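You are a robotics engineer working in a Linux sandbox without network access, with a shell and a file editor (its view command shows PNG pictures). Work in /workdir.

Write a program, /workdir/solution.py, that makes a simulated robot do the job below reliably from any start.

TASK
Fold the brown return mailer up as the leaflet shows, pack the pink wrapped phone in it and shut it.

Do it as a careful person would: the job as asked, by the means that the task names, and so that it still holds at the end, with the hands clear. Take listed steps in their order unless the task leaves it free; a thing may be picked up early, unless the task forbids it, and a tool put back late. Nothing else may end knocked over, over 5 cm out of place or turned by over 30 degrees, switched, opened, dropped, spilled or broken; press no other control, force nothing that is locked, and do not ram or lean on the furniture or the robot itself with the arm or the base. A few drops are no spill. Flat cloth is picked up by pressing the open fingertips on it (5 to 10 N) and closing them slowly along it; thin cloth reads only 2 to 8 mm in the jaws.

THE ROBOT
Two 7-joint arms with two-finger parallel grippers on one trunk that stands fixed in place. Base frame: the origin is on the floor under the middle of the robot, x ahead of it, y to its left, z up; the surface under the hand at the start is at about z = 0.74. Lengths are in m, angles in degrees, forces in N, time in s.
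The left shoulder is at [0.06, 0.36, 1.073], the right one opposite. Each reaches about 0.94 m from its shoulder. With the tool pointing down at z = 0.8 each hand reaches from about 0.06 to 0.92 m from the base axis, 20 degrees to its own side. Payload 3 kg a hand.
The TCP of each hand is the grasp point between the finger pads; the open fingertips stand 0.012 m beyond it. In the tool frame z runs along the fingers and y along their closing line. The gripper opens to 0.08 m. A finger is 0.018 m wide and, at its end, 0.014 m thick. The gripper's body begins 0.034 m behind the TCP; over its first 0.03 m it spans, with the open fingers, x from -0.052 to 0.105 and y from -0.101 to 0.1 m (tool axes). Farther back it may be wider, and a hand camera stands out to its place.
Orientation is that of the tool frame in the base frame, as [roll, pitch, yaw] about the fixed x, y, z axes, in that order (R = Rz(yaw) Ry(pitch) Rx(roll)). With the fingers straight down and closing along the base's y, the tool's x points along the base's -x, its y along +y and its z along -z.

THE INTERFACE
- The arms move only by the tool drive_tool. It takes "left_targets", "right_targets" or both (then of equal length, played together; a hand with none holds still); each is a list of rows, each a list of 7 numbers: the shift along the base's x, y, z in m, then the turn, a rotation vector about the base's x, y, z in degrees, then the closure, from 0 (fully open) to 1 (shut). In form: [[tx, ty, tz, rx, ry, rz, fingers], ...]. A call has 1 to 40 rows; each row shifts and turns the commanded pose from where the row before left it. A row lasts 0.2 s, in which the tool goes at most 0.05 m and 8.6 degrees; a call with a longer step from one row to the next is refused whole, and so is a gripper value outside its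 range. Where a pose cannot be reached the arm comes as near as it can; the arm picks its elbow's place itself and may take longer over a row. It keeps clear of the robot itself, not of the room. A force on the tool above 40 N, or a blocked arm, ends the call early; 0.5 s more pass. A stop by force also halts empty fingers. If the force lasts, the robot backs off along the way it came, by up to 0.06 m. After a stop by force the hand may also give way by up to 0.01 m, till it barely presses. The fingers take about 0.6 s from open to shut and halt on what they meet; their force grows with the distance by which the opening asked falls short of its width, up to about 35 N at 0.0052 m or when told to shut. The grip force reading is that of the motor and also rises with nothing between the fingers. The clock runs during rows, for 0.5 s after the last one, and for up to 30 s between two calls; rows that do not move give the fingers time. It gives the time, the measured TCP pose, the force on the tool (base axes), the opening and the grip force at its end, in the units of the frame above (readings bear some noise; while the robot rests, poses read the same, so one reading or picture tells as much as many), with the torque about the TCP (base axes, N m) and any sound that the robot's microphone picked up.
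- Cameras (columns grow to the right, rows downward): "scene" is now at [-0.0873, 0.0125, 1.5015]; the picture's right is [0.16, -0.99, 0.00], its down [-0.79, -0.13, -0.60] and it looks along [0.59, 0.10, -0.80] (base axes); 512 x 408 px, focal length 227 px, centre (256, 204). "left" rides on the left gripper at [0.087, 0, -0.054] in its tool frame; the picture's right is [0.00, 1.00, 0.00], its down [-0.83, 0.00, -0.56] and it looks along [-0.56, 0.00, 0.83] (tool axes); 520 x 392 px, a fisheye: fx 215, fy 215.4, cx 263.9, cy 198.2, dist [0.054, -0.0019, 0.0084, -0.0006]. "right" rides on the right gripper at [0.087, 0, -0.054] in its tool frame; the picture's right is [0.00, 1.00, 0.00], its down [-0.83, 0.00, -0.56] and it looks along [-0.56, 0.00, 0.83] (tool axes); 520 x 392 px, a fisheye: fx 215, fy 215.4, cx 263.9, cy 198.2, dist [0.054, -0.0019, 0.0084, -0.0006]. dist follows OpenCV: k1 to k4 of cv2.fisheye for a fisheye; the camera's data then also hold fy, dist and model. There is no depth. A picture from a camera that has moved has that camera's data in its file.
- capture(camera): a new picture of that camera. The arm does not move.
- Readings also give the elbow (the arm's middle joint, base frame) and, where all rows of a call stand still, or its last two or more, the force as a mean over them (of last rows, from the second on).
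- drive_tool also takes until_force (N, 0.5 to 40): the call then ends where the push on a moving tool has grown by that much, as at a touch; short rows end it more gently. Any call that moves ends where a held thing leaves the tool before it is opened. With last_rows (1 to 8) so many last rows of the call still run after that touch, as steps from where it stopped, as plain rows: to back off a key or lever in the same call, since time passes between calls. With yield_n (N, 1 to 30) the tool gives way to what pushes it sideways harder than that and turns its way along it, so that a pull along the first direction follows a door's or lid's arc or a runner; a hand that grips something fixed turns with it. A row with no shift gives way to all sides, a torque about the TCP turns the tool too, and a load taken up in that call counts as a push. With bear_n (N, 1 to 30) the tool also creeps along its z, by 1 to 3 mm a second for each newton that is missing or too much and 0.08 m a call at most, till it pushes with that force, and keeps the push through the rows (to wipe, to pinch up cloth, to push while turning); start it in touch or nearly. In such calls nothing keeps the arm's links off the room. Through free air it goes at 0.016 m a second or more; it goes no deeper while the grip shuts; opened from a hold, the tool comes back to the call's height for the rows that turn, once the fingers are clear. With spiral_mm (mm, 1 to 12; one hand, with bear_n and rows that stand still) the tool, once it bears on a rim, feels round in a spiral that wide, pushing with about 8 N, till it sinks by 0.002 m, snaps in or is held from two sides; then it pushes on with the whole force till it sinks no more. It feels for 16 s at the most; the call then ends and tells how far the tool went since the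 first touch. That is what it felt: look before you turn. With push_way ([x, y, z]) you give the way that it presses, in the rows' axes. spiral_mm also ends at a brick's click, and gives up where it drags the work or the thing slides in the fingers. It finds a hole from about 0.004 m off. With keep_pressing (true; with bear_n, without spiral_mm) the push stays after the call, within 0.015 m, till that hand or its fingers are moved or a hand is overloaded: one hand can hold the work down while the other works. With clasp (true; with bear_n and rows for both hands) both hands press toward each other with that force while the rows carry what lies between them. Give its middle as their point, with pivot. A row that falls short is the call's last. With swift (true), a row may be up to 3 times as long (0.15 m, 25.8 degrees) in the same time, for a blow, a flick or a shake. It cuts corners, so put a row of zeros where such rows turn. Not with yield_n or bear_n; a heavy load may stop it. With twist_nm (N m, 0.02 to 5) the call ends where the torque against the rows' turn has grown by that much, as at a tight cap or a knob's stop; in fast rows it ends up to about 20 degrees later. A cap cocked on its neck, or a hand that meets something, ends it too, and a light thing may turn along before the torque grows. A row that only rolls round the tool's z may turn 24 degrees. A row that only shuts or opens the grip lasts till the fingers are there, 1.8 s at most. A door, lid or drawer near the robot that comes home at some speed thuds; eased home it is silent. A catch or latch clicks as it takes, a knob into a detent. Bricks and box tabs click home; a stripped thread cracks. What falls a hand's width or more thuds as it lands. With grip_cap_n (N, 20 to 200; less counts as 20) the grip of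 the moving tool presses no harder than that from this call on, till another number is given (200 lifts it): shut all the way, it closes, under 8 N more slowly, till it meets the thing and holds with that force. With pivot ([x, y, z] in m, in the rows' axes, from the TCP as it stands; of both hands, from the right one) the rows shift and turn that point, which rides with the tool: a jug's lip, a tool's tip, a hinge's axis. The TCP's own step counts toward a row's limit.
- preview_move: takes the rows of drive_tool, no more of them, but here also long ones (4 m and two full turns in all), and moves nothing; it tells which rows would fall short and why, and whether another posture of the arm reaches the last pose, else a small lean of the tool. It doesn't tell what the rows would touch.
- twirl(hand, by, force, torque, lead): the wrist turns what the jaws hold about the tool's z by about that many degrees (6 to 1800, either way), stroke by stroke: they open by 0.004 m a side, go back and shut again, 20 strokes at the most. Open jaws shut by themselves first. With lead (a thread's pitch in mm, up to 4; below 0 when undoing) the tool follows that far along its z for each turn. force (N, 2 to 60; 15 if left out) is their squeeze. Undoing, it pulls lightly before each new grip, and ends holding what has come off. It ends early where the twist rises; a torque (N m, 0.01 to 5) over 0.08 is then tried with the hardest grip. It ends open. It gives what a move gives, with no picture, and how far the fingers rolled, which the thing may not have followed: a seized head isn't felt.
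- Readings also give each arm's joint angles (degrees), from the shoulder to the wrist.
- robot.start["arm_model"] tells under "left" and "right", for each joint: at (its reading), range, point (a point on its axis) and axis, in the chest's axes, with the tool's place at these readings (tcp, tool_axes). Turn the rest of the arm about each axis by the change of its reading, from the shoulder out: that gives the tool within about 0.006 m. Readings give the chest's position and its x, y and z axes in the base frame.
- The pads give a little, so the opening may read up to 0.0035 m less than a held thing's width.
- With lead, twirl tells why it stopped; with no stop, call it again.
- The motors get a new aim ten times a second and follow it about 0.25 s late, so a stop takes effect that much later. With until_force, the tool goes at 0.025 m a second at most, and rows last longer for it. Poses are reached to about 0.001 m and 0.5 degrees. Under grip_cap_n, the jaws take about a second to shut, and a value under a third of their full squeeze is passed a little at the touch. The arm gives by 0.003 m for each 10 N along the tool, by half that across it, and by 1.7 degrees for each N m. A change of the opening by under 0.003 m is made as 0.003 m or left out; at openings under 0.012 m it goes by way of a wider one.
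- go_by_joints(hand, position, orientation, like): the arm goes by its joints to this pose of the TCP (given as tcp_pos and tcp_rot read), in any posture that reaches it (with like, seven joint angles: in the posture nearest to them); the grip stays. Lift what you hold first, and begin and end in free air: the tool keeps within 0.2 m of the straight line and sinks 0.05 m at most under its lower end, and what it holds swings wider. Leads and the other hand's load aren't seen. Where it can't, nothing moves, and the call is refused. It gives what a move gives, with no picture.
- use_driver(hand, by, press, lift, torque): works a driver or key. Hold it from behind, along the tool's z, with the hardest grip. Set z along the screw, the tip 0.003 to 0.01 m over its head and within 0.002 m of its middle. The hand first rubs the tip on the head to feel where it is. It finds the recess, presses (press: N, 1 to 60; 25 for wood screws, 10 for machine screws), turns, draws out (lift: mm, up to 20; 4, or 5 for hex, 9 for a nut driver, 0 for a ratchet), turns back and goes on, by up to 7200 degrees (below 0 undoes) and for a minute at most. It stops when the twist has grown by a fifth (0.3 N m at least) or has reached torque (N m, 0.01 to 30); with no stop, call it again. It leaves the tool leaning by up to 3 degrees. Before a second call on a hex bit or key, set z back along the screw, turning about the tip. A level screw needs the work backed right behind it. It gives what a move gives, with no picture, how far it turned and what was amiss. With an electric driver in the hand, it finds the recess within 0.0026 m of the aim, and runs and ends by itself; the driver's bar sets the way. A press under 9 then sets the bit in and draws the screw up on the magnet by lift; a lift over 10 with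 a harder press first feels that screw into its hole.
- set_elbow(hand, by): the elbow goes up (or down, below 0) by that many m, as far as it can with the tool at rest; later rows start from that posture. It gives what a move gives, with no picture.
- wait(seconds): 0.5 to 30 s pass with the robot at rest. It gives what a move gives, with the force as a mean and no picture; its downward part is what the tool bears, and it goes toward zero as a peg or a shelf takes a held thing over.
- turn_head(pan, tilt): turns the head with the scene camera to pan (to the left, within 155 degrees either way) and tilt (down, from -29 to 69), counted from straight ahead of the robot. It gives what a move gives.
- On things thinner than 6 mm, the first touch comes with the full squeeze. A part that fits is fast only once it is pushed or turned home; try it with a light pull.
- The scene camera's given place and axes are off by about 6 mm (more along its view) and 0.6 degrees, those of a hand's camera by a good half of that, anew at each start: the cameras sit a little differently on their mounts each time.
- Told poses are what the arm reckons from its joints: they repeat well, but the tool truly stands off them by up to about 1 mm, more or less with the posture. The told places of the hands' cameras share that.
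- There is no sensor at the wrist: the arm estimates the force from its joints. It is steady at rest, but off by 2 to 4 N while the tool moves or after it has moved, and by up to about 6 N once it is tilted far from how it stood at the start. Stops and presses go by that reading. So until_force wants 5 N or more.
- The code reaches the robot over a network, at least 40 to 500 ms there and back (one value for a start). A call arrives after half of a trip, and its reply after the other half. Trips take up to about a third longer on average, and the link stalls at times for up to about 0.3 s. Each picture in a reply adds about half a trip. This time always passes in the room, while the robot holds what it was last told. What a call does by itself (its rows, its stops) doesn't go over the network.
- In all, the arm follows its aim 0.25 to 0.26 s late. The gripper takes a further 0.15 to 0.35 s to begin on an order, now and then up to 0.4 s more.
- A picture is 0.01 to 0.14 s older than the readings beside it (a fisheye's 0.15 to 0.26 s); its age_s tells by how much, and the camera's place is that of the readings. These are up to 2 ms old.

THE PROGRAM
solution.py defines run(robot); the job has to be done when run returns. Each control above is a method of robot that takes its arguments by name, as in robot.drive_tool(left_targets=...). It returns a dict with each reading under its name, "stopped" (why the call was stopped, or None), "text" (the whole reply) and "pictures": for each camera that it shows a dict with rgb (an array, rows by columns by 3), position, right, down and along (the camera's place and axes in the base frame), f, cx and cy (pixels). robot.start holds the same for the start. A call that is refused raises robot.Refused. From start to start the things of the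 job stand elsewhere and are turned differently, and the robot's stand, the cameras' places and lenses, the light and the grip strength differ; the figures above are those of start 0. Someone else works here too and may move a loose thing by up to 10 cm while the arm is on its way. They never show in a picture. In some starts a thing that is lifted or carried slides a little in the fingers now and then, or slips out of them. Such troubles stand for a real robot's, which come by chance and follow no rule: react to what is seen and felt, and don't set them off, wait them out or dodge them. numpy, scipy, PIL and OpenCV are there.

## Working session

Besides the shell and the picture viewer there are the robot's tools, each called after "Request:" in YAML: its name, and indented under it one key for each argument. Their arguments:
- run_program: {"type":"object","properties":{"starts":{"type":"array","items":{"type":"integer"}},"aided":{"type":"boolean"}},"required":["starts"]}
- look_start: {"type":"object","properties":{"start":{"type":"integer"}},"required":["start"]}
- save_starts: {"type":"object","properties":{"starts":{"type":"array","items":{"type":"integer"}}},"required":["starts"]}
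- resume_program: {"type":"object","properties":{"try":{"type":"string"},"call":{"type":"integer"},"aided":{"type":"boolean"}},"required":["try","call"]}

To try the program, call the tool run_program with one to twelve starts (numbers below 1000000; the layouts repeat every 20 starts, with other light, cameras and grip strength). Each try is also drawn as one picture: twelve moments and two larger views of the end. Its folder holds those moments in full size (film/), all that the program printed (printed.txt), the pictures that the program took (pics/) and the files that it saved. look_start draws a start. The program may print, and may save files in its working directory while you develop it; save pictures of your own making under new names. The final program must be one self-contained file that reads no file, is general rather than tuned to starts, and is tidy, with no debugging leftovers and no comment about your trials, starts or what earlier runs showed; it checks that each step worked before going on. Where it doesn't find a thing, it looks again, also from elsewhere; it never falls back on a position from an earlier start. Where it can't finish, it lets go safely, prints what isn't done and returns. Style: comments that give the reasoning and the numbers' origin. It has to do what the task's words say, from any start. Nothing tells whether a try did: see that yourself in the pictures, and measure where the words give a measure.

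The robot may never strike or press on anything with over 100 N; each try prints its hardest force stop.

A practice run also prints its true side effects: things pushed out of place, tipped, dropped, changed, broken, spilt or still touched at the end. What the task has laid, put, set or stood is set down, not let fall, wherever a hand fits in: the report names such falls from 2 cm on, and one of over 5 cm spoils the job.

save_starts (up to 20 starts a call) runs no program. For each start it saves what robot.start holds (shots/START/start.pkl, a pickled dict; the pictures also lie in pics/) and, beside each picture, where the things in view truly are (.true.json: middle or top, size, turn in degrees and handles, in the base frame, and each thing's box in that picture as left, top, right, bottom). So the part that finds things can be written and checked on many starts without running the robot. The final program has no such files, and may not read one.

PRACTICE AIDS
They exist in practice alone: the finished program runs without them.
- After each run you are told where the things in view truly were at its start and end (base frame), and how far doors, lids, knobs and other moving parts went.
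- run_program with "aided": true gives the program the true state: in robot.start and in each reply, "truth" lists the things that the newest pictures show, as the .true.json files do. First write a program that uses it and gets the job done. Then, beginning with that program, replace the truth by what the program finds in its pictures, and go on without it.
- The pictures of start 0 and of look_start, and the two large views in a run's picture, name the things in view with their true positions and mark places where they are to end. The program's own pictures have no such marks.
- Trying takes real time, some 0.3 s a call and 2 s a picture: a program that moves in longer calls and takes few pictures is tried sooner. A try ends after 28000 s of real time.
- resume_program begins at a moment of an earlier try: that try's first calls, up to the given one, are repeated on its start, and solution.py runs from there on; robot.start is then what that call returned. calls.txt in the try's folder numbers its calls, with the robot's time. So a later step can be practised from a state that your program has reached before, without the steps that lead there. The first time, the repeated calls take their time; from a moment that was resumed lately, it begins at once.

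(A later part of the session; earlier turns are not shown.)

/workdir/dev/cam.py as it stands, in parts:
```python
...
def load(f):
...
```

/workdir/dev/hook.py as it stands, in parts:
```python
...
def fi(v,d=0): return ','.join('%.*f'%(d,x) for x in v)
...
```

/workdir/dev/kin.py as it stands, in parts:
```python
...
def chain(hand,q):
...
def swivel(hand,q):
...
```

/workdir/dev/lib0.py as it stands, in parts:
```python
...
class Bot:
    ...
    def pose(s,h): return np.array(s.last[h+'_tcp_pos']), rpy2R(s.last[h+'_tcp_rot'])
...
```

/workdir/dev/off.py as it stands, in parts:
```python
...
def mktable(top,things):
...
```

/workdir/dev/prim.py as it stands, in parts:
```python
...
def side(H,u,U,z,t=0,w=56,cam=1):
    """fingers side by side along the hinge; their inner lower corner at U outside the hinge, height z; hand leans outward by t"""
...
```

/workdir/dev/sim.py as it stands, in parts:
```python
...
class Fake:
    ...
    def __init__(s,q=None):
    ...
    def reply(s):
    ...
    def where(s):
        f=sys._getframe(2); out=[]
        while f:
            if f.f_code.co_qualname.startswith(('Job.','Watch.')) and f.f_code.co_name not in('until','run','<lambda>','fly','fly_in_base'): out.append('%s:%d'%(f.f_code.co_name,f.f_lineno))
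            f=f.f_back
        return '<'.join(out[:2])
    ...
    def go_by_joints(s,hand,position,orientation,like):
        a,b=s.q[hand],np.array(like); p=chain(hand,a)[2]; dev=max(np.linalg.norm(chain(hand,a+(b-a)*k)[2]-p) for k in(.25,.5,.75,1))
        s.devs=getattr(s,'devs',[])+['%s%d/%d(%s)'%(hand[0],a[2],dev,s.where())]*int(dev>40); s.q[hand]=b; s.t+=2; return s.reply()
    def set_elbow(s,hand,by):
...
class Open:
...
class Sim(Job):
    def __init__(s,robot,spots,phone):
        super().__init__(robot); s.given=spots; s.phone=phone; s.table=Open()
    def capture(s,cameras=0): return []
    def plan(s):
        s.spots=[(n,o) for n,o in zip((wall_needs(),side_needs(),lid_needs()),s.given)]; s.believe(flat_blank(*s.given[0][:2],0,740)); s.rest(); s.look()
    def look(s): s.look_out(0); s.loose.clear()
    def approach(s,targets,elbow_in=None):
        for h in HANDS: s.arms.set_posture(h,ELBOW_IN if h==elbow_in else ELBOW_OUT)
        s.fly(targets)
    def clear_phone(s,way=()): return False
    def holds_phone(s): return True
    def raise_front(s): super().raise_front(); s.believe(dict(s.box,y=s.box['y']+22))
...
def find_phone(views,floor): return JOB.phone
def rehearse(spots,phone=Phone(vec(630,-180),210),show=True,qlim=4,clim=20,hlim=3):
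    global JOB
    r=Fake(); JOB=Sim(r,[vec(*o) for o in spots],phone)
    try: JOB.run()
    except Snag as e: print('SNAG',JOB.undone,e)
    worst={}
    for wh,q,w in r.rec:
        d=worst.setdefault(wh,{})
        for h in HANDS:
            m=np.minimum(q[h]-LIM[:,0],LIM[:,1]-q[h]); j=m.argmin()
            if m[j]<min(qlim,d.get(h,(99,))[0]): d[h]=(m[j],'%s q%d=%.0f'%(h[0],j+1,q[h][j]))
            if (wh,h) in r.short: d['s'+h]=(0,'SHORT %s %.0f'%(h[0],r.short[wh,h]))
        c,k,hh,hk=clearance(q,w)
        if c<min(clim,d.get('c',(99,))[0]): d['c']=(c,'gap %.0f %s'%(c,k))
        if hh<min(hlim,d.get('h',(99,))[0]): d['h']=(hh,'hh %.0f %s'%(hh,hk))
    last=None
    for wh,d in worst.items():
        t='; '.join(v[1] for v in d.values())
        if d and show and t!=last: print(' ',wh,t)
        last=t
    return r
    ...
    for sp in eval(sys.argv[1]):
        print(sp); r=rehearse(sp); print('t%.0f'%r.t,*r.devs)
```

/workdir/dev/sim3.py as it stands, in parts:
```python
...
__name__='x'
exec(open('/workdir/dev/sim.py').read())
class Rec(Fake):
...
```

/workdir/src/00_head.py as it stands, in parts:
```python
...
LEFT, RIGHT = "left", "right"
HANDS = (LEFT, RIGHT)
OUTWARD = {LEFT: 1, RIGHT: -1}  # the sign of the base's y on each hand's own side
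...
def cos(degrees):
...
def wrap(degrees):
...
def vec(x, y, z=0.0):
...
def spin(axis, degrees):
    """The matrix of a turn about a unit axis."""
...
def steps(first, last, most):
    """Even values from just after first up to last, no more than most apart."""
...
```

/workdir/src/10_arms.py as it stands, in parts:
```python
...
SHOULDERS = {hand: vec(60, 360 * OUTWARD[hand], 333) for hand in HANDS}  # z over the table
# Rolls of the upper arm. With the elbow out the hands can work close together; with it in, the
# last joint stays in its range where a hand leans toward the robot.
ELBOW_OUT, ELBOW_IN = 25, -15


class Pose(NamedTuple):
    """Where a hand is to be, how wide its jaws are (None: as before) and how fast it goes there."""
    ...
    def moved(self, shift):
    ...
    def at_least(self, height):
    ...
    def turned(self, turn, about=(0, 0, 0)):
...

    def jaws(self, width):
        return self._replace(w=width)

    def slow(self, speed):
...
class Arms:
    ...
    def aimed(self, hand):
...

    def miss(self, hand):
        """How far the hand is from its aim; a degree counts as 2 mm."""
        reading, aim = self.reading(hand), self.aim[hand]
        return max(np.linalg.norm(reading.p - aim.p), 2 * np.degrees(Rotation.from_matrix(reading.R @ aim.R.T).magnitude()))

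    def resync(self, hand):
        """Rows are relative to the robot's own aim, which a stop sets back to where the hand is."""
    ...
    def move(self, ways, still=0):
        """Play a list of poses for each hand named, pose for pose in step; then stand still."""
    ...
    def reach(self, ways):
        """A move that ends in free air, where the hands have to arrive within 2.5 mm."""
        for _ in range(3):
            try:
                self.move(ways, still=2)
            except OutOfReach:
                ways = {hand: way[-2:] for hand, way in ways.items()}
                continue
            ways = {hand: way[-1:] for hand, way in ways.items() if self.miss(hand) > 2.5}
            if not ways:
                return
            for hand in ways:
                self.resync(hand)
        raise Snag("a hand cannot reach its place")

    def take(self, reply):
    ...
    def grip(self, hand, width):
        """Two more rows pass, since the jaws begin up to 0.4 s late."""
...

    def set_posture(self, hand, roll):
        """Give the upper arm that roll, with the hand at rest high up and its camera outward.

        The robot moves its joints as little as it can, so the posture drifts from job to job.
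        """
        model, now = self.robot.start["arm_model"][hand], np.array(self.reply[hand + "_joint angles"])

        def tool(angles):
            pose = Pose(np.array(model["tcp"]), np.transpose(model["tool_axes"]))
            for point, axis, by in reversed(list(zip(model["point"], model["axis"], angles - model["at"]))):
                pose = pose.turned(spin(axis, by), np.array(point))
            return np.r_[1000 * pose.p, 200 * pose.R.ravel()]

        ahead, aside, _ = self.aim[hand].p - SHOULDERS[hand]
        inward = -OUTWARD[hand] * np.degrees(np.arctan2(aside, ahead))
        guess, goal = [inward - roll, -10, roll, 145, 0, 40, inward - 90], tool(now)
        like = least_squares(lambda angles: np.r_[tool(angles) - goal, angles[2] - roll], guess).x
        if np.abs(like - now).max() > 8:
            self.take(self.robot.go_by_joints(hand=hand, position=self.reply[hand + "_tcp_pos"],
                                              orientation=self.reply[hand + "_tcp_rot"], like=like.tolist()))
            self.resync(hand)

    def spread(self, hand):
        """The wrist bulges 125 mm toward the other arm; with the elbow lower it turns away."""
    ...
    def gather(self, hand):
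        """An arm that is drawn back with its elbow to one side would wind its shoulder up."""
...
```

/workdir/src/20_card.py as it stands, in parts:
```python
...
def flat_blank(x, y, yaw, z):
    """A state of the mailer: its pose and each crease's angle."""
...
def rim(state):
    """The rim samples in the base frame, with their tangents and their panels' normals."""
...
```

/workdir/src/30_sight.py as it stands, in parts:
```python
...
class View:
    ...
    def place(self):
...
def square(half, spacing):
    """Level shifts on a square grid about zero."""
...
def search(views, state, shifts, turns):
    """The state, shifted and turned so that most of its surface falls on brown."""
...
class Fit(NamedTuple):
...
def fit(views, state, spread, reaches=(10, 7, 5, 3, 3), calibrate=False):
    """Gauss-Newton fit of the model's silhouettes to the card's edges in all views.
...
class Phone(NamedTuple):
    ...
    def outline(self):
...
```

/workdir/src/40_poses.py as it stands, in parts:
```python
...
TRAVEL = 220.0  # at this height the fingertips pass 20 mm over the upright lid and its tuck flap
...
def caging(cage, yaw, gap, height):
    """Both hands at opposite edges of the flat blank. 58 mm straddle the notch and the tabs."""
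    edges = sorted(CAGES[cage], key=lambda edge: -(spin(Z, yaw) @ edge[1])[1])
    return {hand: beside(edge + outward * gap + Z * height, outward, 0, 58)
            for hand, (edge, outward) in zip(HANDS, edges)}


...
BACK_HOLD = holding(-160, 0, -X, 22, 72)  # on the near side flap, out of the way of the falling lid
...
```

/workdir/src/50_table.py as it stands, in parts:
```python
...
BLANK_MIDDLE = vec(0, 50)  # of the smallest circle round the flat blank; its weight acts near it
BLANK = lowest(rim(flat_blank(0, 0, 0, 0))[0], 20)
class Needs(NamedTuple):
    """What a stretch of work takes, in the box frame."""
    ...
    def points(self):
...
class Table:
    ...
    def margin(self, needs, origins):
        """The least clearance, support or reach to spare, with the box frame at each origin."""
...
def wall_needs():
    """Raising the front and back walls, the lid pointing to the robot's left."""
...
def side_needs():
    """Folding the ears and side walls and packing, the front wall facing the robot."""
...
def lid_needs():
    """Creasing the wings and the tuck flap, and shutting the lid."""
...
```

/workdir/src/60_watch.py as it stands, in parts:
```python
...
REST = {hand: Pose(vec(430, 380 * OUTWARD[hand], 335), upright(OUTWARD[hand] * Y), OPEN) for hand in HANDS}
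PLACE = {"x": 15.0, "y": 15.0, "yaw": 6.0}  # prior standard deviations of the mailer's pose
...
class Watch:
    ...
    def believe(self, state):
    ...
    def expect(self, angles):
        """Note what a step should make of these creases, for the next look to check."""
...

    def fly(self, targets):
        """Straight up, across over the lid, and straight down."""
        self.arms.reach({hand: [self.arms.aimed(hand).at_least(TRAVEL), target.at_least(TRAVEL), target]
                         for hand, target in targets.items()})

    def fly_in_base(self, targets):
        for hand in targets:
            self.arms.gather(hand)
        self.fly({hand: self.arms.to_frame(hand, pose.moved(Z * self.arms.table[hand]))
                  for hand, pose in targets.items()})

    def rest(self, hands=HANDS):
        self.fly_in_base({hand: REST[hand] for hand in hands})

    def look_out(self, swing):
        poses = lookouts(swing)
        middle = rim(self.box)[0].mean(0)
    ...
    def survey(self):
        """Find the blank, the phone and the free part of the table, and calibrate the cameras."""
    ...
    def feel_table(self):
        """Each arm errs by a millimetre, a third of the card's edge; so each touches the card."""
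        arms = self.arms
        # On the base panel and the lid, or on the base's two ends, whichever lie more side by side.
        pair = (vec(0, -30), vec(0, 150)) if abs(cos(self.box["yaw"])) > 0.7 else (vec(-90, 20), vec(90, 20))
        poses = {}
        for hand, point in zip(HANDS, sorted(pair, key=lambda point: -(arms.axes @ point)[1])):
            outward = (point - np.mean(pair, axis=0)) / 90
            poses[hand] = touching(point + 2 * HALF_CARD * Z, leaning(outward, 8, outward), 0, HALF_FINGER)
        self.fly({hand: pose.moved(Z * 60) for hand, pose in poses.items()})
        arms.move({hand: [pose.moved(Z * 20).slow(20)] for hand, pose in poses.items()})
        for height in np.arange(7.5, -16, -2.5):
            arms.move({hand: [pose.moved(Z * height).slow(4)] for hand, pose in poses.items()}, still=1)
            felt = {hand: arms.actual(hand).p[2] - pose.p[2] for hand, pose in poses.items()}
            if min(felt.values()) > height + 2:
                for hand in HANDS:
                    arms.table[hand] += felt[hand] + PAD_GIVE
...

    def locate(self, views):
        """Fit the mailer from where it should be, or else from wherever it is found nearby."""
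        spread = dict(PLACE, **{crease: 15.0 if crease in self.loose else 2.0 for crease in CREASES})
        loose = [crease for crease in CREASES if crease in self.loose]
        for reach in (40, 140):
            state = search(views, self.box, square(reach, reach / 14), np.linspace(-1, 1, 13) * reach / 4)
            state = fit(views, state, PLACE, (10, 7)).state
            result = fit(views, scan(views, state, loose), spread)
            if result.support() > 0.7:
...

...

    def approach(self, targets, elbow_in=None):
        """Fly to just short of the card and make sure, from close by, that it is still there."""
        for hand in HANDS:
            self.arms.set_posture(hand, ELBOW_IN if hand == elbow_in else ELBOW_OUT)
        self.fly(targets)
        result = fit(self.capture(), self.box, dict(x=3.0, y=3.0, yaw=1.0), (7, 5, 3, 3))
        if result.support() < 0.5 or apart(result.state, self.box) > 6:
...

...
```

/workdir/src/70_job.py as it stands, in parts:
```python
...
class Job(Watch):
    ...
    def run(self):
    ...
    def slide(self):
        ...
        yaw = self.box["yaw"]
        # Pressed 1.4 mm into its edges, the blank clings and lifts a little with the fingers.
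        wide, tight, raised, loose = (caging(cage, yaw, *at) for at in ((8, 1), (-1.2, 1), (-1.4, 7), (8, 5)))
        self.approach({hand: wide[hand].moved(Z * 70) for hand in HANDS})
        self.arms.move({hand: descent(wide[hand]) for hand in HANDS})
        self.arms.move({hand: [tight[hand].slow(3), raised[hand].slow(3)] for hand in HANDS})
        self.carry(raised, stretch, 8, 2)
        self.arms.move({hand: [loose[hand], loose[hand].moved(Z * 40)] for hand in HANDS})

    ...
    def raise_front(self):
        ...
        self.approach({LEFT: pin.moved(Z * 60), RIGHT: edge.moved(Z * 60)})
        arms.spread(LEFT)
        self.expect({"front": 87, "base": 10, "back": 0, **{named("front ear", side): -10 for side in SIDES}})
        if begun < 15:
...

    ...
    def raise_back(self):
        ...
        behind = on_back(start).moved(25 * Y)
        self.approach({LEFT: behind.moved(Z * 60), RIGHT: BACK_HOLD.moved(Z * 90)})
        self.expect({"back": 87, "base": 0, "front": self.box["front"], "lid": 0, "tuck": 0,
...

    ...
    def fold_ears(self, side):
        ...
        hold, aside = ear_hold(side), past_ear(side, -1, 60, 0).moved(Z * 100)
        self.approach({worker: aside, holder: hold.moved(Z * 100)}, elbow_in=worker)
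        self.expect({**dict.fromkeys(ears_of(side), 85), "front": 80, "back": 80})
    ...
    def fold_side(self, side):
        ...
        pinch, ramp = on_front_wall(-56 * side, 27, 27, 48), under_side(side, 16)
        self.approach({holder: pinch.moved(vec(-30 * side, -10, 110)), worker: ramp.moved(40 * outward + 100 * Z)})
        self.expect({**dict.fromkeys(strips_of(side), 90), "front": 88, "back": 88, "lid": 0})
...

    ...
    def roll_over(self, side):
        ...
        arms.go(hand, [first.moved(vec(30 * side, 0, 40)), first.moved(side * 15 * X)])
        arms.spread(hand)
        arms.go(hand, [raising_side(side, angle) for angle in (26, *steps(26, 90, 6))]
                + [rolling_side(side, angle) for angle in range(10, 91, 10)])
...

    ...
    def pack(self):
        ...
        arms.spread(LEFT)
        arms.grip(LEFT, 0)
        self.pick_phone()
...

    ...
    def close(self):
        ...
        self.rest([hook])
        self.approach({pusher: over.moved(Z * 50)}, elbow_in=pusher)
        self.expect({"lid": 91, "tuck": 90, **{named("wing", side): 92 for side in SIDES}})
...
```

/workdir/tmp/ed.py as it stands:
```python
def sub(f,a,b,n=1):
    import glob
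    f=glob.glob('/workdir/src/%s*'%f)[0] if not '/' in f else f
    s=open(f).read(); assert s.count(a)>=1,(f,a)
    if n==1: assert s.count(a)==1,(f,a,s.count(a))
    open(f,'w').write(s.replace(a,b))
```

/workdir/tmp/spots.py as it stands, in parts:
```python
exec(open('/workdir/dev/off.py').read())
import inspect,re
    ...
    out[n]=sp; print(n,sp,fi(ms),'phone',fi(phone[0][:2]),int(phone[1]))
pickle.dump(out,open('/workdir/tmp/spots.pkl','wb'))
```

```bash
cd /workdir && export OMP_NUM_THREADS=1 && cp -r src tmp/src_099 && python3 - <<'E'
exec(open('tmp/ed.py').read())
s=open('src/10_arms.py').read()
a=s.index("    def set_posture(self, hand, roll):")
s=s[:a]+'''    def model(self, hand, angles):
        """By the robot's model of an arm: the tool's pose as mm, and the elbow's swing."""
        model = self.robot.start["arm_model"][hand]
        joints, tool = np.array(model["point"]), Pose(np.array(model["tcp"]), np.transpose(model["tool_axes"]))
        for index in reversed(range(len(joints))):
            turn, about = spin(model["axis"][index], angles[index] - model["at"][index]), joints[index].copy()
            tool, joints[index:] = tool.turned(turn, about), about + (joints[index:] - about) @ turn.T
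        elbow, wrist = joints[3] - joints[0], joints[4] - joints[0]
        aside = np.cross(Z, wrist)
        above = np.cross(wrist, aside) / np.linalg.norm(wrist)
        swing = OUTWARD[hand] * np.degrees(np.arctan2(elbow @ aside, elbow @ above))
        return np.r_[1000 * tool.p, 200 * tool.R.ravel()], swing

    def swing_elbow(self, hand, swing, unwind=False):
        """With the hand in free air; in steps of 15 degrees, which keep it within 15 mm of its place.

        The robot moves its joints as little as it can, so the elbow drifts as the hand turns. The
        shoulder can give each posture in two ways; unwind asks for the one that can swing inward.
        """
        angles = np.array(self.reply[hand + "_joint angles"])
        limits = np.transpose(self.robot.start["arm_model"][hand]["range"]) + [[2], [-2]]
        tool, now = self.model(hand, angles)
        if abs(now - swing) < 6 and not (unwind and angles[1] < 0):
            return
        for goal in steps(now, swing, 15):
            def error(trial):
                there, swung = self.model(hand, trial)
                return np.r_[there - tool, 0.02 * (swung - goal)]  # the swing yields at a joint's end

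            angles = least_squares(error, np.clip(angles, *limits), bounds=limits).x
            if unwind and angles[1] < 0 < goal:
                angles[:3] = wrap(angles[:3] * (1, -1, 1) + (180, 0, 180))
            self.take(self.robot.go_by_joints(hand=hand, position=self.reply[hand + "_tcp_pos"],
                                              orientation=self.reply[hand + "_tcp_rot"], like=angles.tolist()))
        self.resync(hand)

'''
open('src/10_arms.py','w').write(s)
sub('10','''# Rolls of the upper arm. With the elbow out the hands can work close together; with it in, the
# last joint stays in its range where a hand leans toward the robot.
ELBOW_OUT, ELBOW_IN = 25, -15
''','''# How far the elbows swing outward about the line from shoulder to wrist. Each wrist bulges 125 mm
# toward the other arm, and this turns the bulge away.
ELBOWS = {LEFT: 42, RIGHT: 30}
''')
sub('60','''        for hand in targets:
            self.arms.gather(hand)
''','')
sub('60','''    def approach(self, targets, elbow_in=None):
        """Fly to just short of the card and make sure, from close by, that it is still there."""
        for hand in HANDS:
            self.arms.set_posture(hand, ELBOW_IN if hand == elbow_in else ELBOW_OUT)
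        self.fly(targets)
''','''    def hover(self, targets, **elbows):
        """Fly from high up to just short of the card, and set the elbows for the work there."""
        for hand in HANDS:
            self.arms.swing_elbow(hand, ELBOWS[hand], unwind=hand == RIGHT)
        self.fly(targets)
        for hand in targets:
            self.arms.swing_elbow(hand, elbows.get(hand, ELBOWS[hand]))

    def approach(self, targets, **elbows):
        """Hover, and make sure from close by that the mailer is still there."""
        self.hover(targets, **elbows)
''')
sub('60','''(vec(-90, 20), vec(90, 20))''','''(vec(-120, 0), vec(120, 0))''')
sub('60','''(vec(0, -30), vec(0, 150))''','''(vec(0, -40), vec(0, 180))''')
sub('60','''        # On the base panel and the lid, or on the base's two ends, whichever lie more side by side.''','''        # On the base and the lid, or on the two side flaps, whichever lie more side by side.''')
sub('60','''            outward = (point - np.mean(pair, axis=0)) / 90
''','''            outward = np.sign(point - np.mean(pair, axis=0))
''')
sub('60','''        self.fly({hand: pose.moved(Z * 60) for hand, pose in poses.items()})
        arms.move({hand: [pose.moved(Z * 20)''','''        self.hover({hand: pose.moved(Z * 60) for hand, pose in poses.items()})
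        arms.move({hand: [pose.moved(Z * 20)''')
sub('70','''        arms.spread(LEFT)
        self.expect({"front": 87''','''        self.expect({"front": 87''')
sub('70',"RIGHT: BACK_HOLD.moved(Z * 90)})","RIGHT: BACK_HOLD.moved(Z * 90)}, right=-10)")
sub('70',"hold.moved(Z * 100)}, elbow_in=worker)","hold.moved(Z * 100)}, right=0 if worker == RIGHT else 35)")
sub('70','''        arms.spread(hand)
''','')
sub('70','''        arms.spread(LEFT)
        arms.grip(LEFT, 0)''','''        arms.grip(LEFT, 0)''')
sub('70',"over.moved(Z * 50)}, elbow_in=pusher)","over.moved(Z * 50)}, right=-20)")
sub('70',"worker: ramp.moved(40 * outward + 100 * Z)})","worker: ramp.moved(40 * outward + 100 * Z)},\n                      right=30 if worker == RIGHT else 45)")
# cage
sub('70','''        # Pressed 1.4 mm into its edges, the blank clings and lifts a little with the fingers.
        wide, tight, raised, loose = (caging(cage, yaw, *at) for at in ((8, 1), (-1.2, 1), (-1.4, 7), (8, 5)))
''','''        # Pressed with about 7 N, the edges cling and rise with the fingers. The blank then sags
        # between them like a bow, whose spring takes up the arms' errors.
        wide, tight, low, raised, loose = (caging(cage, yaw, *at) for at in
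                                           ((8, 1), (-2, 1), (-2.5, 7), (-3.8, 14), (8, 5)))
''')
sub('70',"[tight[hand].slow(3), raised[hand].slow(3)]","[pose[hand].slow(3) for pose in (tight, low, raised)]")
sub('70',"[loose[hand], loose[hand].moved(Z * 40)]","[low[hand].slow(4), loose[hand].slow(4), loose[hand].moved(Z * 40)]")
sub('40',"58 mm straddle the notch and the tabs","52 mm straddle the notch and the tabs")
sub('40',"outward, 0, 58)","outward, 0, 52)")
# locate
sub('60','''        """Fit the mailer from where it should be, or else from wherever it is found nearby."""''','''        """Fit the mailer from where it should be, or else from ever farther round about."""''')
sub('60','''        for reach in (40, 140):
            state = search(views, self.box, square(reach, reach / 14), np.linspace(-1, 1, 13) * reach / 4)
            state = fit(views, state, PLACE, (10, 7)).state
''','''        for reach, sectors in ((40, [0]), (140, [0, -30, 30]), (210, range(0, 360, 30))):
            guesses = [search(views, self.box, square(reach, reach / 14), sector + np.arange(-12, 13, 3))
                       for sector in sectors]
            state = max((fit(views, guess, PLACE, (10, 7)) for guess in guesses), key=Fit.support).state
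''')
sub('dev/sim.py','''    def approach(s,targets,elbow_in=None):
        for h in HANDS: s.arms.set_posture(h,ELBOW_IN if h==elbow_in else ELBOW_OUT)
        s.fly(targets)
    def clear_phone(s,way=()): return False
''','''    def approach(s,targets,**k): s.hover(targets,**k)
''')
sub('dev/sim.py','''    def __init__(s,robot,spots,phone):
        super().__init__(robot); s.given=spots; s.phone=phone; s.table=Open()
''','''    def __init__(s,robot,n):
        super().__init__(robot); top,things,state,phone=TABLES[n]; s.phone=Phone(*phone); s.table=mktable(top,things); s.first=dict(flat_blank(0,0,0,740),**state)
''')
sub('dev/sim.py','''    def plan(s):
        s.spots=[(n,o) for n,o in zip((wall_needs(),side_needs(),lid_needs()),s.given)]; s.believe(flat_blank(*s.given[0][:2],0,740)); s.rest(); s.look()
''','''    def survey(s):
        arms=s.arms; arms.reach({hand: [arms.aimed(hand)._replace(p=vec(430, arms.aimed(hand).p[1], 335)), REST[hand]] for hand in HANDS})
        s.believe(s.first); s.look_out(0)
        try: s.feel_table()
        except Snag: pass
        s.look_out(90)
    def plan(s): super().plan(); s.given=[fi(o[:2]) for n,o in s.spots]
    given=None
''')
sub('dev/sim.py','''def rehearse(spots,phone=Phone(vec(630,-180),210),show=True,qlim=4,clim=20,hlim=3):
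    global JOB
    r=Fake(); JOB=Sim(r,[vec(*o) for o in spots],phone)
    try: JOB.run()
    except Snag as e: print('SNAG',JOB.undone,e)
''','''TABLES=pickle.load(open('/workdir/tmp/tables.pkl','rb'))
def rehearse(n,show=True,qlim=2.5,clim=14,hlim=1):
    global JOB
    r=Fake(); JOB=Sim(r,n)
    try: JOB.run()
    except Snag as e: print('SNAG',JOB.undone,e)
    print(n,JOB.given)
''')
sub('dev/sim.py','''        print(sp); r=rehearse(sp); print('t%.0f'%r.t,*r.devs)''','''        r=rehearse(sp); print('  t%.0f'%r.t,*r.devs,flush=True)''')
sub('dev/sim.py',"if f.f_code.co_qualname.startswith(('Job.','Watch.')) and f.f_code.co_name not in('until','run','<lambda>','fly','fly_in_base')","if f.f_code.co_qualname.startswith(('Job.','Watch.')) and f.f_code.co_name not in('until','run','<lambda>','fly','fly_in_base','plan')")
sub('dev/sim.py',"out.append('%s:%d'%(f.f_code.co_name,f.f_lineno))","out.append('%s:%d'%(f.f_code.co_name,f.f_lineno-f.f_code.co_firstlineno))")
E
time (python3 dev/sim.py "[0,2,4]" > tmp/a.txt 2>&1 & python3 dev/sim.py "[1,3,14]" > tmp/b.txt 2>&1; wait); cat tmp/a.txt tmp/b.txt
```

```text
0 ['470,110', '465,150', '420,100']
  look_out:5 l q4=173; r q1=163
  hover:4<slide:10 l q4=172
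  hover:4<raise_back:4 r q7=118
  fold_ears:11 r q3=162
  fold_ears:17 r q3=163
  pack:17 l q4=172
  close:10 SHORT l 17
  t714
2 ['410,130', '405,100', '360,0']
  look_out:5 SHORT l 9; l q4=173; r q3=163
  hover:4<raise_back:4 r q7=118
  carry:11<lead:4 l q1=163
  hover:4<fold_ears:9 l q4=173
  fold_ears:11 r q3=163
  fold_ears:17 r q3=163; l q4=173
  fold_ears:20 r q3=163
  fold_ears:23 r q3=163; l q4=172
  fold_ears:25 r q3=163
  fold_ears:30 r q3=162
  hover:4<fold_side:8 l q4=173
  hover:4<pack:3 l q4=172
  lead:5<pack:15 l q1=163
  pack:17 SHORT l 14; l q4=173
  hover:4<fold_wing:6 l q1=163
  fold_wing:8 l q1=162
  t691 r-7/56(hover:3<feel_table:9) r-65/86(hover:3<turn:7) r46/54(hover:3<fold_ears:9) l-35/45(hover:6<fold_ears:9) r42/49(hover:3<fold_ears:9) r18/54(hover:3<fold_side:8)
4 ['460,110', '485,140', '430,90']
  look_out:5 SHORT r 3; r q1=163
  hover:4<raise_back:4 r q7=118
  fold_ears:11 r q3=162
  fold_ears:17 r q3=163
  hover:4<fold_wing:6 l q1=162
  close:10 SHORT l 31
  t703 r-55/42(hover:3<turn:7)
1 ['470,110', '465,60', '410,90']
  look_out:5 l q4=173; r q1=163
  hover:4<slide:10 l q4=173
  hover:4<raise_back:4 r q7=118
  pack:17 l q4=173
  close:10 SHORT l 2
  t742 r-12/92(hover:3<feel_table:9) r58/61(hover:3<close:5)
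3 ['460,110', '465,190', '430,110']
  look_out:5 l q4=172; r q1=163
  hover:4<raise_back:4 r q7=118
  pack:17 l q4=172
  close:10 SHORT l 31
  t681 r-55/42(hover:3<turn:7)
Trying again to slide the blank to a free spot: there is no room for the fingers at the blank's edges
Trying again to slide the blank to a free spot: there is no room for the fingers at the blank's edges
Trying again to slide the blank to a free spot: there is no room for the fingers at the blank's edges
Trying again to slide the blank to a free spot: there is no room for the fingers at the blank's edges
Trying again to slide the blank to a free spot: there is no room for the fingers at the blank's edges
Trying again to slide the blank to a free spot: there is no room for the fingers at the blank's edges
Trying again to slide the blank to a free spot: there is no room for the fingers at the blank's edges
SNAG slide the blank to a free spot it does not work after several tries
14 ['400,110', '395,90', '350,100']
  t65
real	0m45.560s
user	1m21.866s
sys	0m0.380s
```

```bash
cd /workdir && export OMP_NUM_THREADS=1 && cat > tmp/traj.py <<'E'
__name__='x'
exec(open('/workdir/dev/sim.py').read())
r=rehearse(int(sys.argv[1]),show=False)
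last=None; keep=sys.argv[2].split(','); h=sys.argv[3]; prevq=None; on=False
for i,(wh,q,w) in enumerate(r.rec):
    nxt=r.rec[i+1][0] if i+1<len(r.rec) else None
    if any(k in wh for k in keep): on=True
    elif not wh.startswith('look_out'): on=False
    if on and nxt!=wh and (prevq is None or np.abs(q[h]-prevq).max()>8):
        print(wh,fi(q[h]),'sw%.0f'%swivel(h,q[h]),fi(chain(h,q[h])[2]-vec(0,0,740))); prevq=q[h]
E
python3 tmp/traj.py 0 fold_ears,close right; python3 tmp/traj.py 0 close,pack left
```

```text
0 ['470,110', '465,150', '420,100']
hover:4<fold_ears:9 -79,-17,123,143,27,28,22 sw-14 420,-54,125
fold_ears:11 -121,-9,162,144,2,25,40 sw-3 420,-54,125
fold_ears:17 -128,-10,163,150,112,51,23 sw-3 377,-33,120
fold_ears:20 -129,-37,158,128,112,62,25 sw-14 486,-13,30
fold_ears:23 -105,-10,147,144,9,25,35 sw-6 420,-54,125
fold_ears:25 -111,-24,156,136,22,21,27 sw-10 440,-28,65
fold_ears:27 -109,-34,160,127,25,20,31 sw-11 428,37,25
fold_ears:27 -105,-40,152,123,23,12,32 sw-18 500,37,36
fold_ears:29 -109,-34,154,134,24,5,27 sw-15 484,-28,36
fold_ears:30 -85,-17,127,145,11,13,34 sw-14 464,-58,136
look_out:5 -34,20,73,131,-16,37,-42 sw19 483,-9,220
hover:4<fold_ears:9 6,31,39,122,-45,35,77 sw19 472,50,108
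fold_ears:11 -2,53,46,115,-74,41,94 sw36 472,50,8
fold_ears:30 -26,32,67,133,-58,41,84 sw29 442,-10,138
look_out:5 -44,55,87,127,-58,56,-15 sw55 483,-10,220
rest:1<close:4 -22,-8,59,143,29,37,-75 sw-7 435,-60,220
hover:4<close:5 4,30,48,105,-26,57,63 sw22 497,100,225
close:7 116,37,-53,133,20,15,53 sw-29 373,100,104
close:20 136,39,-61,140,20,15,63 sw-34 291,100,107
look_out:5 161,11,-122,145,32,37,-76 sw-9 422,-60,220
0 ['470,110', '465,150', '420,100']
hover:4<pack:3 98,-47,-109,162,-44,12,-62 sw46 412,215,111
pack:4 117,-48,-130,157,-48,0,-63 sw40 412,215,41
lead:5<pack:15 136,-41,-138,163,-43,-15,-58 sw31 367,165,41
pack:17 65,-54,-92,172,-47,29,-66 sw56 357,265,151
look_out:5 76,-42,-70,154,-39,47,-51 sw40 443,260,220
rest:1<close:4 28,-36,-28,149,-18,65,-78 sw20 430,380,335
hover:4<close:5 52,-48,-47,147,-35,74,-63 sw42 430,380,335
close:10 71,44,-47,113,44,80,-93 sw-31 462,100,68
close:22 88,37,-52,132,53,48,-95 sw-29 446,100,49
close:24 95,29,-62,134,43,52,-89 sw-26 449,100,113
look_out:5 145,30,-131,157,46,51,-112 sw-23 422,260,220
```

```bash
cd /workdir && export OMP_NUM_THREADS=1 && python3 - <<'E'
exec(open('tmp/ed.py').read())
s=open('src/10_arms.py').read()
a=s.index("    def swing_elbow(self")
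s=s[:a]+'''    def swing_elbow(self, hand, swing, slack):
        """With the hand in free air; in steps of 18 degrees, which keep it within 20 mm of its place."""
        angles = np.array(self.reply[hand + "_joint angles"])
        limits = np.transpose(self.robot.start["arm_model"][hand]["range"]) + [[3], [-3]]
        tool, now = self.model(hand, angles)
        # From an upper arm that leans back, the shoulder rolls over, and the elbow then cannot
        # swing in again. Only the right arm ever has to.
        if abs(now - swing) < slack or (hand == RIGHT and angles[1] < 0):
            return
        for goal in steps(now, swing, 18):
            def error(trial):
                there, swung = self.model(hand, trial)
                return np.r_[there - tool, 0.1 * (swung - goal)]  # the swing yields at a joint's end

            like = least_squares(error, np.clip(angles, *limits), bounds=limits, max_nfev=60).x
            if np.abs(like - angles).max() < 4:
                break
            try:
                self.take(self.robot.go_by_joints(hand=hand, position=self.reply[hand + "_tcp_pos"],
                                                  orientation=self.reply[hand + "_tcp_rot"], like=like.tolist()))
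            except self.robot.Refused:
                break
            self.resync(hand)
            angles = like

'''
open('src/10_arms.py','w').write(s)
sub('10','''    def jaws(self, width):''','''    def halfway_to(self, other):
        turn = Rotation.from_matrix(other.R @ self.R.T).as_rotvec()
        return other._replace(p=(self.p + other.p) / 2, R=Rotation.from_rotvec(turn / 2).as_matrix() @ self.R)

    def away_from(self, other):
        """A degree counts as 2 mm."""
        return max(np.linalg.norm(self.p - other.p), 2 * np.degrees(Rotation.from_matrix(self.R @ other.R.T).magnitude()))

    def jaws(self, width):''')
sub('10','''    def miss(self, hand):
        """How far the hand is from its aim; a degree counts as 2 mm."""
        reading, aim = self.reading(hand), self.aim[hand]
        return max(np.linalg.norm(reading.p - aim.p), 2 * np.degrees(Rotation.from_matrix(reading.R @ aim.R.T).magnitude()))

''','')
sub('10','if self.miss(hand) > 2.5}','if self.reading(hand).away_from(self.aim[hand]) > 2.5}')
sub('10',"{LEFT: 42, RIGHT: 30}","{LEFT: 42, RIGHT: 35}")
sub('60','''    def fly(self, targets):
        """Straight up, across over the lid, and straight down."""
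        self.arms.reach({hand: [self.arms.aimed(hand).at_least(TRAVEL), target.at_least(TRAVEL), target]
                         for hand, target in targets.items()})
''','''    def fly(self, targets):
        """Straight up, across over the lid, and straight down.

        The robot moves its joints as little as it can, so the elbows drift by up to 70 degrees on
        such a way. They are swung out again between its stages.
        """
        arms = self.arms
        up = {hand: arms.aimed(hand).at_least(TRAVEL) for hand in targets}
        over = {hand: target.at_least(TRAVEL) for hand, target in targets.items()}
        far = max(up[hand].away_from(over[hand]) for hand in targets) > 150
        for stage in [up] + far * [{hand: up[hand].halfway_to(over[hand]) for hand in targets}] + [over, targets]:
            if stage is over or max(pose.away_from(arms.aimed(hand)) for hand, pose in stage.items()) > 1:
                for hand in targets:
                    arms.swing_elbow(hand, ELBOWS[hand], 14)
                arms.reach({hand: [pose] for hand, pose in stage.items()})
''')
sub('60','''        for hand in HANDS:
            self.arms.swing_elbow(hand, ELBOWS[hand], unwind=hand == RIGHT)
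        self.fly(targets)
        for hand in targets:
            self.arms.swing_elbow(hand, elbows.get(hand, ELBOWS[hand]))
''','''        self.fly(targets)
        for hand in targets:
            self.arms.swing_elbow(hand, elbows.get(hand, ELBOWS[hand]), 6)
''')
sub('dev/sim.py',"s.q[hand]=b; s.t+=2;","s.q[hand]=b; s.t+=2; s.swings=getattr(s,'swings',0)+1;")
sub('dev/sim.py',"print('  t%.0f'%r.t,*r.devs","print('  t%.0f'%r.t,r.swings,*r.devs")
sub('dev/sim.py',"int(dev>40)","int(dev>28)")
E
time (python3 dev/sim.py "[0,2,4]" > tmp/a.txt 2>&1 & python3 dev/sim.py "[1,3,15]" > tmp/b.txt 2>&1; wait); cat tmp/a.txt tmp/b.txt
```

```text
Traceback (most recent call last):
  File "/workdir/dev/sim.py", line 116, in <module>
    r=rehearse(sp); print('  t%.0f'%r.t,r.swings,*r.devs,flush=True)
  File "/workdir/dev/sim.py", line 94, in rehearse
    try: JOB.run()
         ~~~~~~~^^
  File "<string>", line 1380, in run
  File "<string>", line 1405, in until
  File "/workdir/dev/sim.py", line 81, in plan
    def plan(s): super().plan(); s.given=[fi(o[:2]) for n,o in s.spots]
                 ~~~~~~~~~~~~^^
  File "<string>", line 1432, in plan
  File "/workdir/dev/sim.py", line 77, in survey
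    s.believe(s.first); s.look_out(0)
                        ~~~~~~~~~~^^^
  File "<string>", line 1214, in look_out
  File "<string>", line 1203, in fly_in_base
  File "<string>", line 1196, in fly
TypeError: can't multiply sequence by non-int of type 'numpy.bool'
Traceback (most recent call last):
  File "/workdir/dev/sim.py", line 116, in <module>
    r=rehearse(sp); print('  t%.0f'%r.t,r.swings,*r.devs,flush=True)
  File "/workdir/dev/sim.py", line 94, in rehearse
    try: JOB.run()
         ~~~~~~~^^
  File "<string>", line 1380, in run
  File "<string>", line 1405, in until
  File "/workdir/dev/sim.py", line 81, in plan
    def plan(s): super().plan(); s.given=[fi(o[:2]) for n,o in s.spots]
                 ~~~~~~~~~~~~^^
  File "<string>", line 1432, in plan
  File "/workdir/dev/sim.py", line 77, in survey
    s.believe(s.first); s.look_out(0)
                        ~~~~~~~~~~^^^
  File "<string>", line 1214, in look_out
  File "<string>", line 1203, in fly_in_base
  File "<string>", line 1196, in fly
TypeError: can't multiply sequence by non-int of type 'numpy.bool'
real	0m0.605s
user	0m0.725s
sys	0m0.211s
```

```bash
cd /workdir && export OMP_NUM_THREADS=1 && python3 - <<'E'
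exec(open('tmp/ed.py').read())
sub('60','''        far = max(up[hand].away_from(over[hand]) for hand in targets) > 150
        for stage in [up] + far * [{hand: up[hand].halfway_to(over[hand]) for hand in targets}] + [over, targets]:
''','''        stages = [up, over, targets]
        if max(up[hand].away_from(over[hand]) for hand in targets) > 150:
            stages.insert(1, {hand: up[hand].halfway_to(over[hand]) for hand in targets})
        for stage in stages:
''')
E
time (python3 dev/sim.py "[0,2,4]" > tmp/a.txt 2>&1 & python3 dev/sim.py "[1,3,15]" > tmp/b.txt 2>&1; wait); cat tmp/a.txt tmp/b.txt
```

```text
0 ['470,110', '465,150', '420,100']
  look_out:5 l q1=163
  hover:2<slide:10 l q4=173
  hover:2<raise_back:4 r q7=118
  roll_over:4<fold_side:27 l q1=163
  hover:2<pack:3 l q1=163
  pack:17 l q4=173
  t827 106 r9/34(look_out:5) r-17/55(look_out:5)
SNAG pack the phone a hand cannot reach its place
2 ['410,130', '405,100', '360,0']
  look_out:5 SHORT l 16; l q4=173
  hover:2<raise_back:4 r q7=118
  carry:11<lead:4 l q1=163
  fold_ears:17 l q4=173
  fold_ears:23 l q4=172
  fold_ears:25 r q3=163
  hover:2<fold_side:8 l q4=172
  fold_side:22 SHORT l 26
  roll_over:7<fold_side:27 l q1=163
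  fold_side:29 SHORT l 3
  lead:5<pack:15 l q1=163
  pack:17 SHORT l 14; l q4=173
  t586 62 r-3/41(hover:2<feel_table:9) r-2/37(look_out:5)
4 ['460,110', '485,140', '430,90']
  look_out:5 l q1=163
  hover:2<raise_back:4 r q7=118
  roll_over:4<fold_side:27 l q1=163
  hover:2<pack:3 l q1=163
  pack:17 l q4=172
  t791 101 r6/37(look_out:5) r-17/58(look_out:5)
1 ['470,110', '465,60', '410,90']
  look_out:5 l q4=172
  hover:2<slide:10 l q4=172
  hover:2<raise_back:4 r q7=118
  roll_over:4<fold_side:27 l q1=163
  roll_over:17<fold_side:27 l q1=162
  pack:17 l q4=173
  t843 109 r9/34(look_out:5) r-1/42(look_out:5)
3 ['460,110', '465,190', '430,110']
  look_out:5 l q1=163
  hover:2<raise_back:4 r q7=118
  roll_over:7<fold_side:27 l q1=162
  roll_over:9<fold_side:27 l q1=163
  hover:2<pack:3 l q3=-163
  pack:17 l q4=172
  t786 97 r6/37(look_out:5) l-154/30(hover:4<pack:3) r-8/46(look_out:5)
Trying again to pack the phone: a hand cannot reach its place
SNAG pack the phone a hand cannot reach its place
15 ['490,160', '515,140', '460,140']
  look_out:5 SHORT r 125; r q4=7
  roll_over:4<fold_side:27 l q1=163
  roll_over:17<fold_side:27 l q1=162
  pick_phone:8<pack:6 SHORT r 22
  t588 82
real	0m40.383s
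user	1m17.991s
sys	0m0.331s
```

```bash
cd /workdir && export OMP_NUM_THREADS=1 && cat > tmp/maps.py <<'E'
exec(open('/workdir/dev/off.py').read())
T=pickle.load(open('/workdir/tmp/tables.pkl','rb')); SP=pickle.load(open('/workdir/tmp/spots.pkl','rb'))
ims=[]
for n in eval(sys.argv[1]):
    top,things,state,phone=T[n]; tb=mktable(top,things); S=2
    im=np.zeros(top.shape+(3,),np.uint8); im[top]=(120,80,40); im[things]=(90,90,90); im[tb.headroom<0]=(220,220,220)
    im=cv2.resize(im,None,fx=S,fy=S,interpolation=cv2.INTER_NEAREST)
    def pl(P,c):
        for p in (np.asarray(P)[:,:2]-tb.CORNER[:2])/5*S: cv2.circle(im,(int(p[0]),int(p[1])),1,c,-1)
    pl(rim(dict(flat_blank(0,0,0,0),**state))[0],(40,120,200)); pl(Phone(*phone).outline(),(200,120,255))
    for needs,o,c in zip((side_needs(),lid_needs()),SP[n][1:],((0,255,0),(0,255,255))):
        if o: P=needs.points(); pl(P[P[:,2]<90]+vec(*o),c)
    im=np.ascontiguousarray(np.rot90(im[100:600,40:440],1)[:, ::-1]); cv2.putText(im,str(n),(5,20),0,.7,(255,255,255),2); ims.append(im)
while len(ims)%2: ims.append(ims[0]*0)
cv2.imwrite('/workdir/tmp/m.png',np.vstack([np.hstack(ims[i:i+2]) for i in range(0,len(ims),2)]))
E
python3 tmp/maps.py "[2,14,15,18]"
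```

```text
(no output)
```

View /workdir/tmp/m.png

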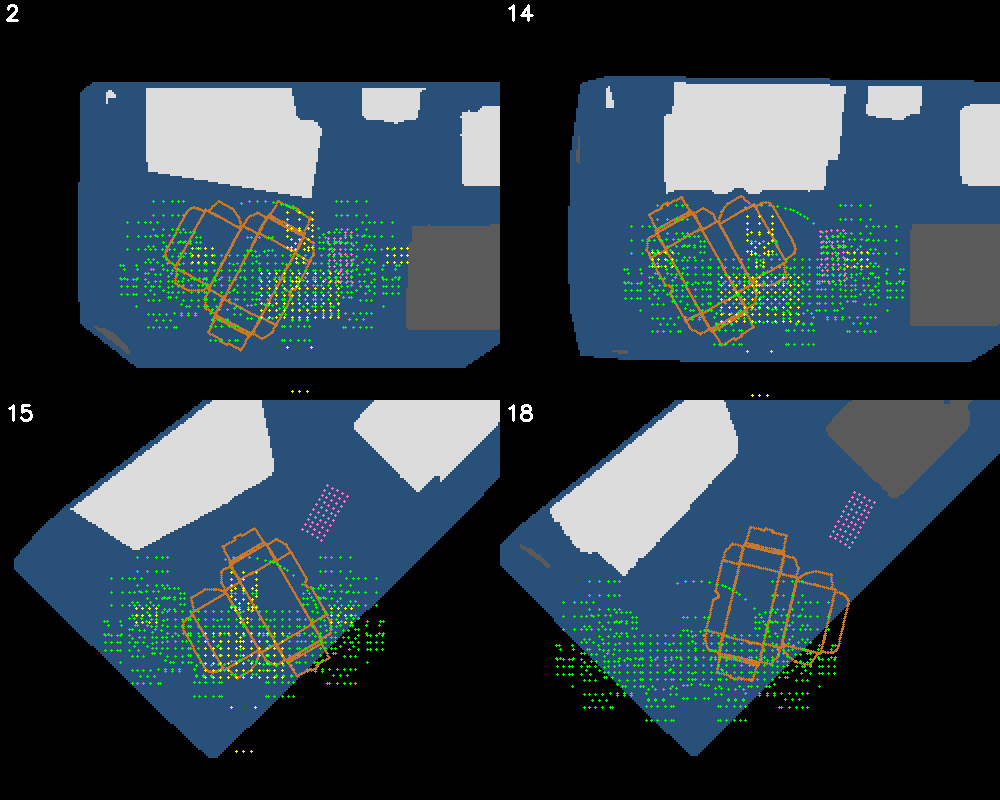

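```bash
cd /workdir && export OMP_NUM_THREADS=1 && cat > tmp/c14.py <<'E'
exec(open('/workdir/dev/off.py').read())
T=pickle.load(open('/workdir/tmp/tables.pkl','rb'))
for n in range(20):
    top,things,state,phone=T[n]; tb=mktable(top,things); o=vec(state['x'],state['y'])[None]; yaw=state['yaw']; out=[]
    for cage in 0,1:
        poses=caging(cage,yaw,8,1)
        if abs((spin(Z,yaw)@poses[LEFT].R[:,0])[1])>cos(55):
            out.append('c%d card %.0f hands %.0f borne %.0f'%(cage,tb.margin(Needs(yaw,BLANK,[],[]),o)[0],tb.margin(Needs(yaw,np.zeros((0,3)),list(poses.items()),[]),o)[0],min(tb.inside[tb.index(o+spin(Z,yaw)@p)][0] for p in BLANK_MIDDLE+square(35,70))))
    print(n,*out,sep='; ')
E
python3 tmp/c14.py; python3 - <<'E'
import json,glob
for n in (14,2,18):
  for t in json.load(open(glob.glob('/workdir/shots/%d/pics/*scene*.true.json'%n)[0])):
    if 'mailer' not in t['name'] or 'leaflet' in t['name']: 
        if any(k in t['name'] for k in('leaf','sheet','card','stand','instr')): print(n,t)
E
```

```text
0; c0 card 70 hands -6 borne 145; c1 card 70 hands 4 borne 145
1; c1 card 115 hands 41 borne 90
2; c0 card 20 hands 25 borne 210
3; c0 card 81 hands 40 borne 175; c1 card 81 hands -4 borne 175
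4; c0 card 21 hands 35 borne 215
5; c1 card 45 hands 70 borne 160
6; c1 card 55 hands 47 borne 215
7; c0 card 20 hands 27 borne 210
8; c0 card 40 hands -11 borne 165; c1 card 40 hands -1 borne 165
9; c0 card 102 hands 65 borne 160
10; c0 card 50 hands -12 borne 155
11; c0 card 70 hands 65 borne 190
12; c0 card 100 hands 65 borne 185
13; c1 card 21 hands 17 borne 220
14; c0 card 18 hands -16 borne 210
15; c0 card 81 hands 105 borne 148
16; c0 card 50 hands 112 borne 205
17; c0 card 109 hands 130 borne 135
18; c0 card 134 hands 78 borne 85
19; c1 card 29 hands -6 borne 190Traceback (most recent call last):
  File "<stdin>", line 4, in <module>
TypeError: string indices must be integers, not 'str'
```

```bash
cd /workdir && python3 - <<'E'
import cv2,glob,numpy as np
a=[cv2.imread(glob.glob('/workdir/shots/%d/pics/*%s.png'%(n,c))[0]) for n,c in((14,'scene'),(14,'left'),(18,'scene'),(18,'left'))]
a=[cv2.resize(i,(512,400)) for i in a]
cv2.imwrite('/workdir/tmp/m.png',np.vstack([np.hstack(a[:2]),np.hstack(a[2:])]))
E
```

```text
(no output)
```

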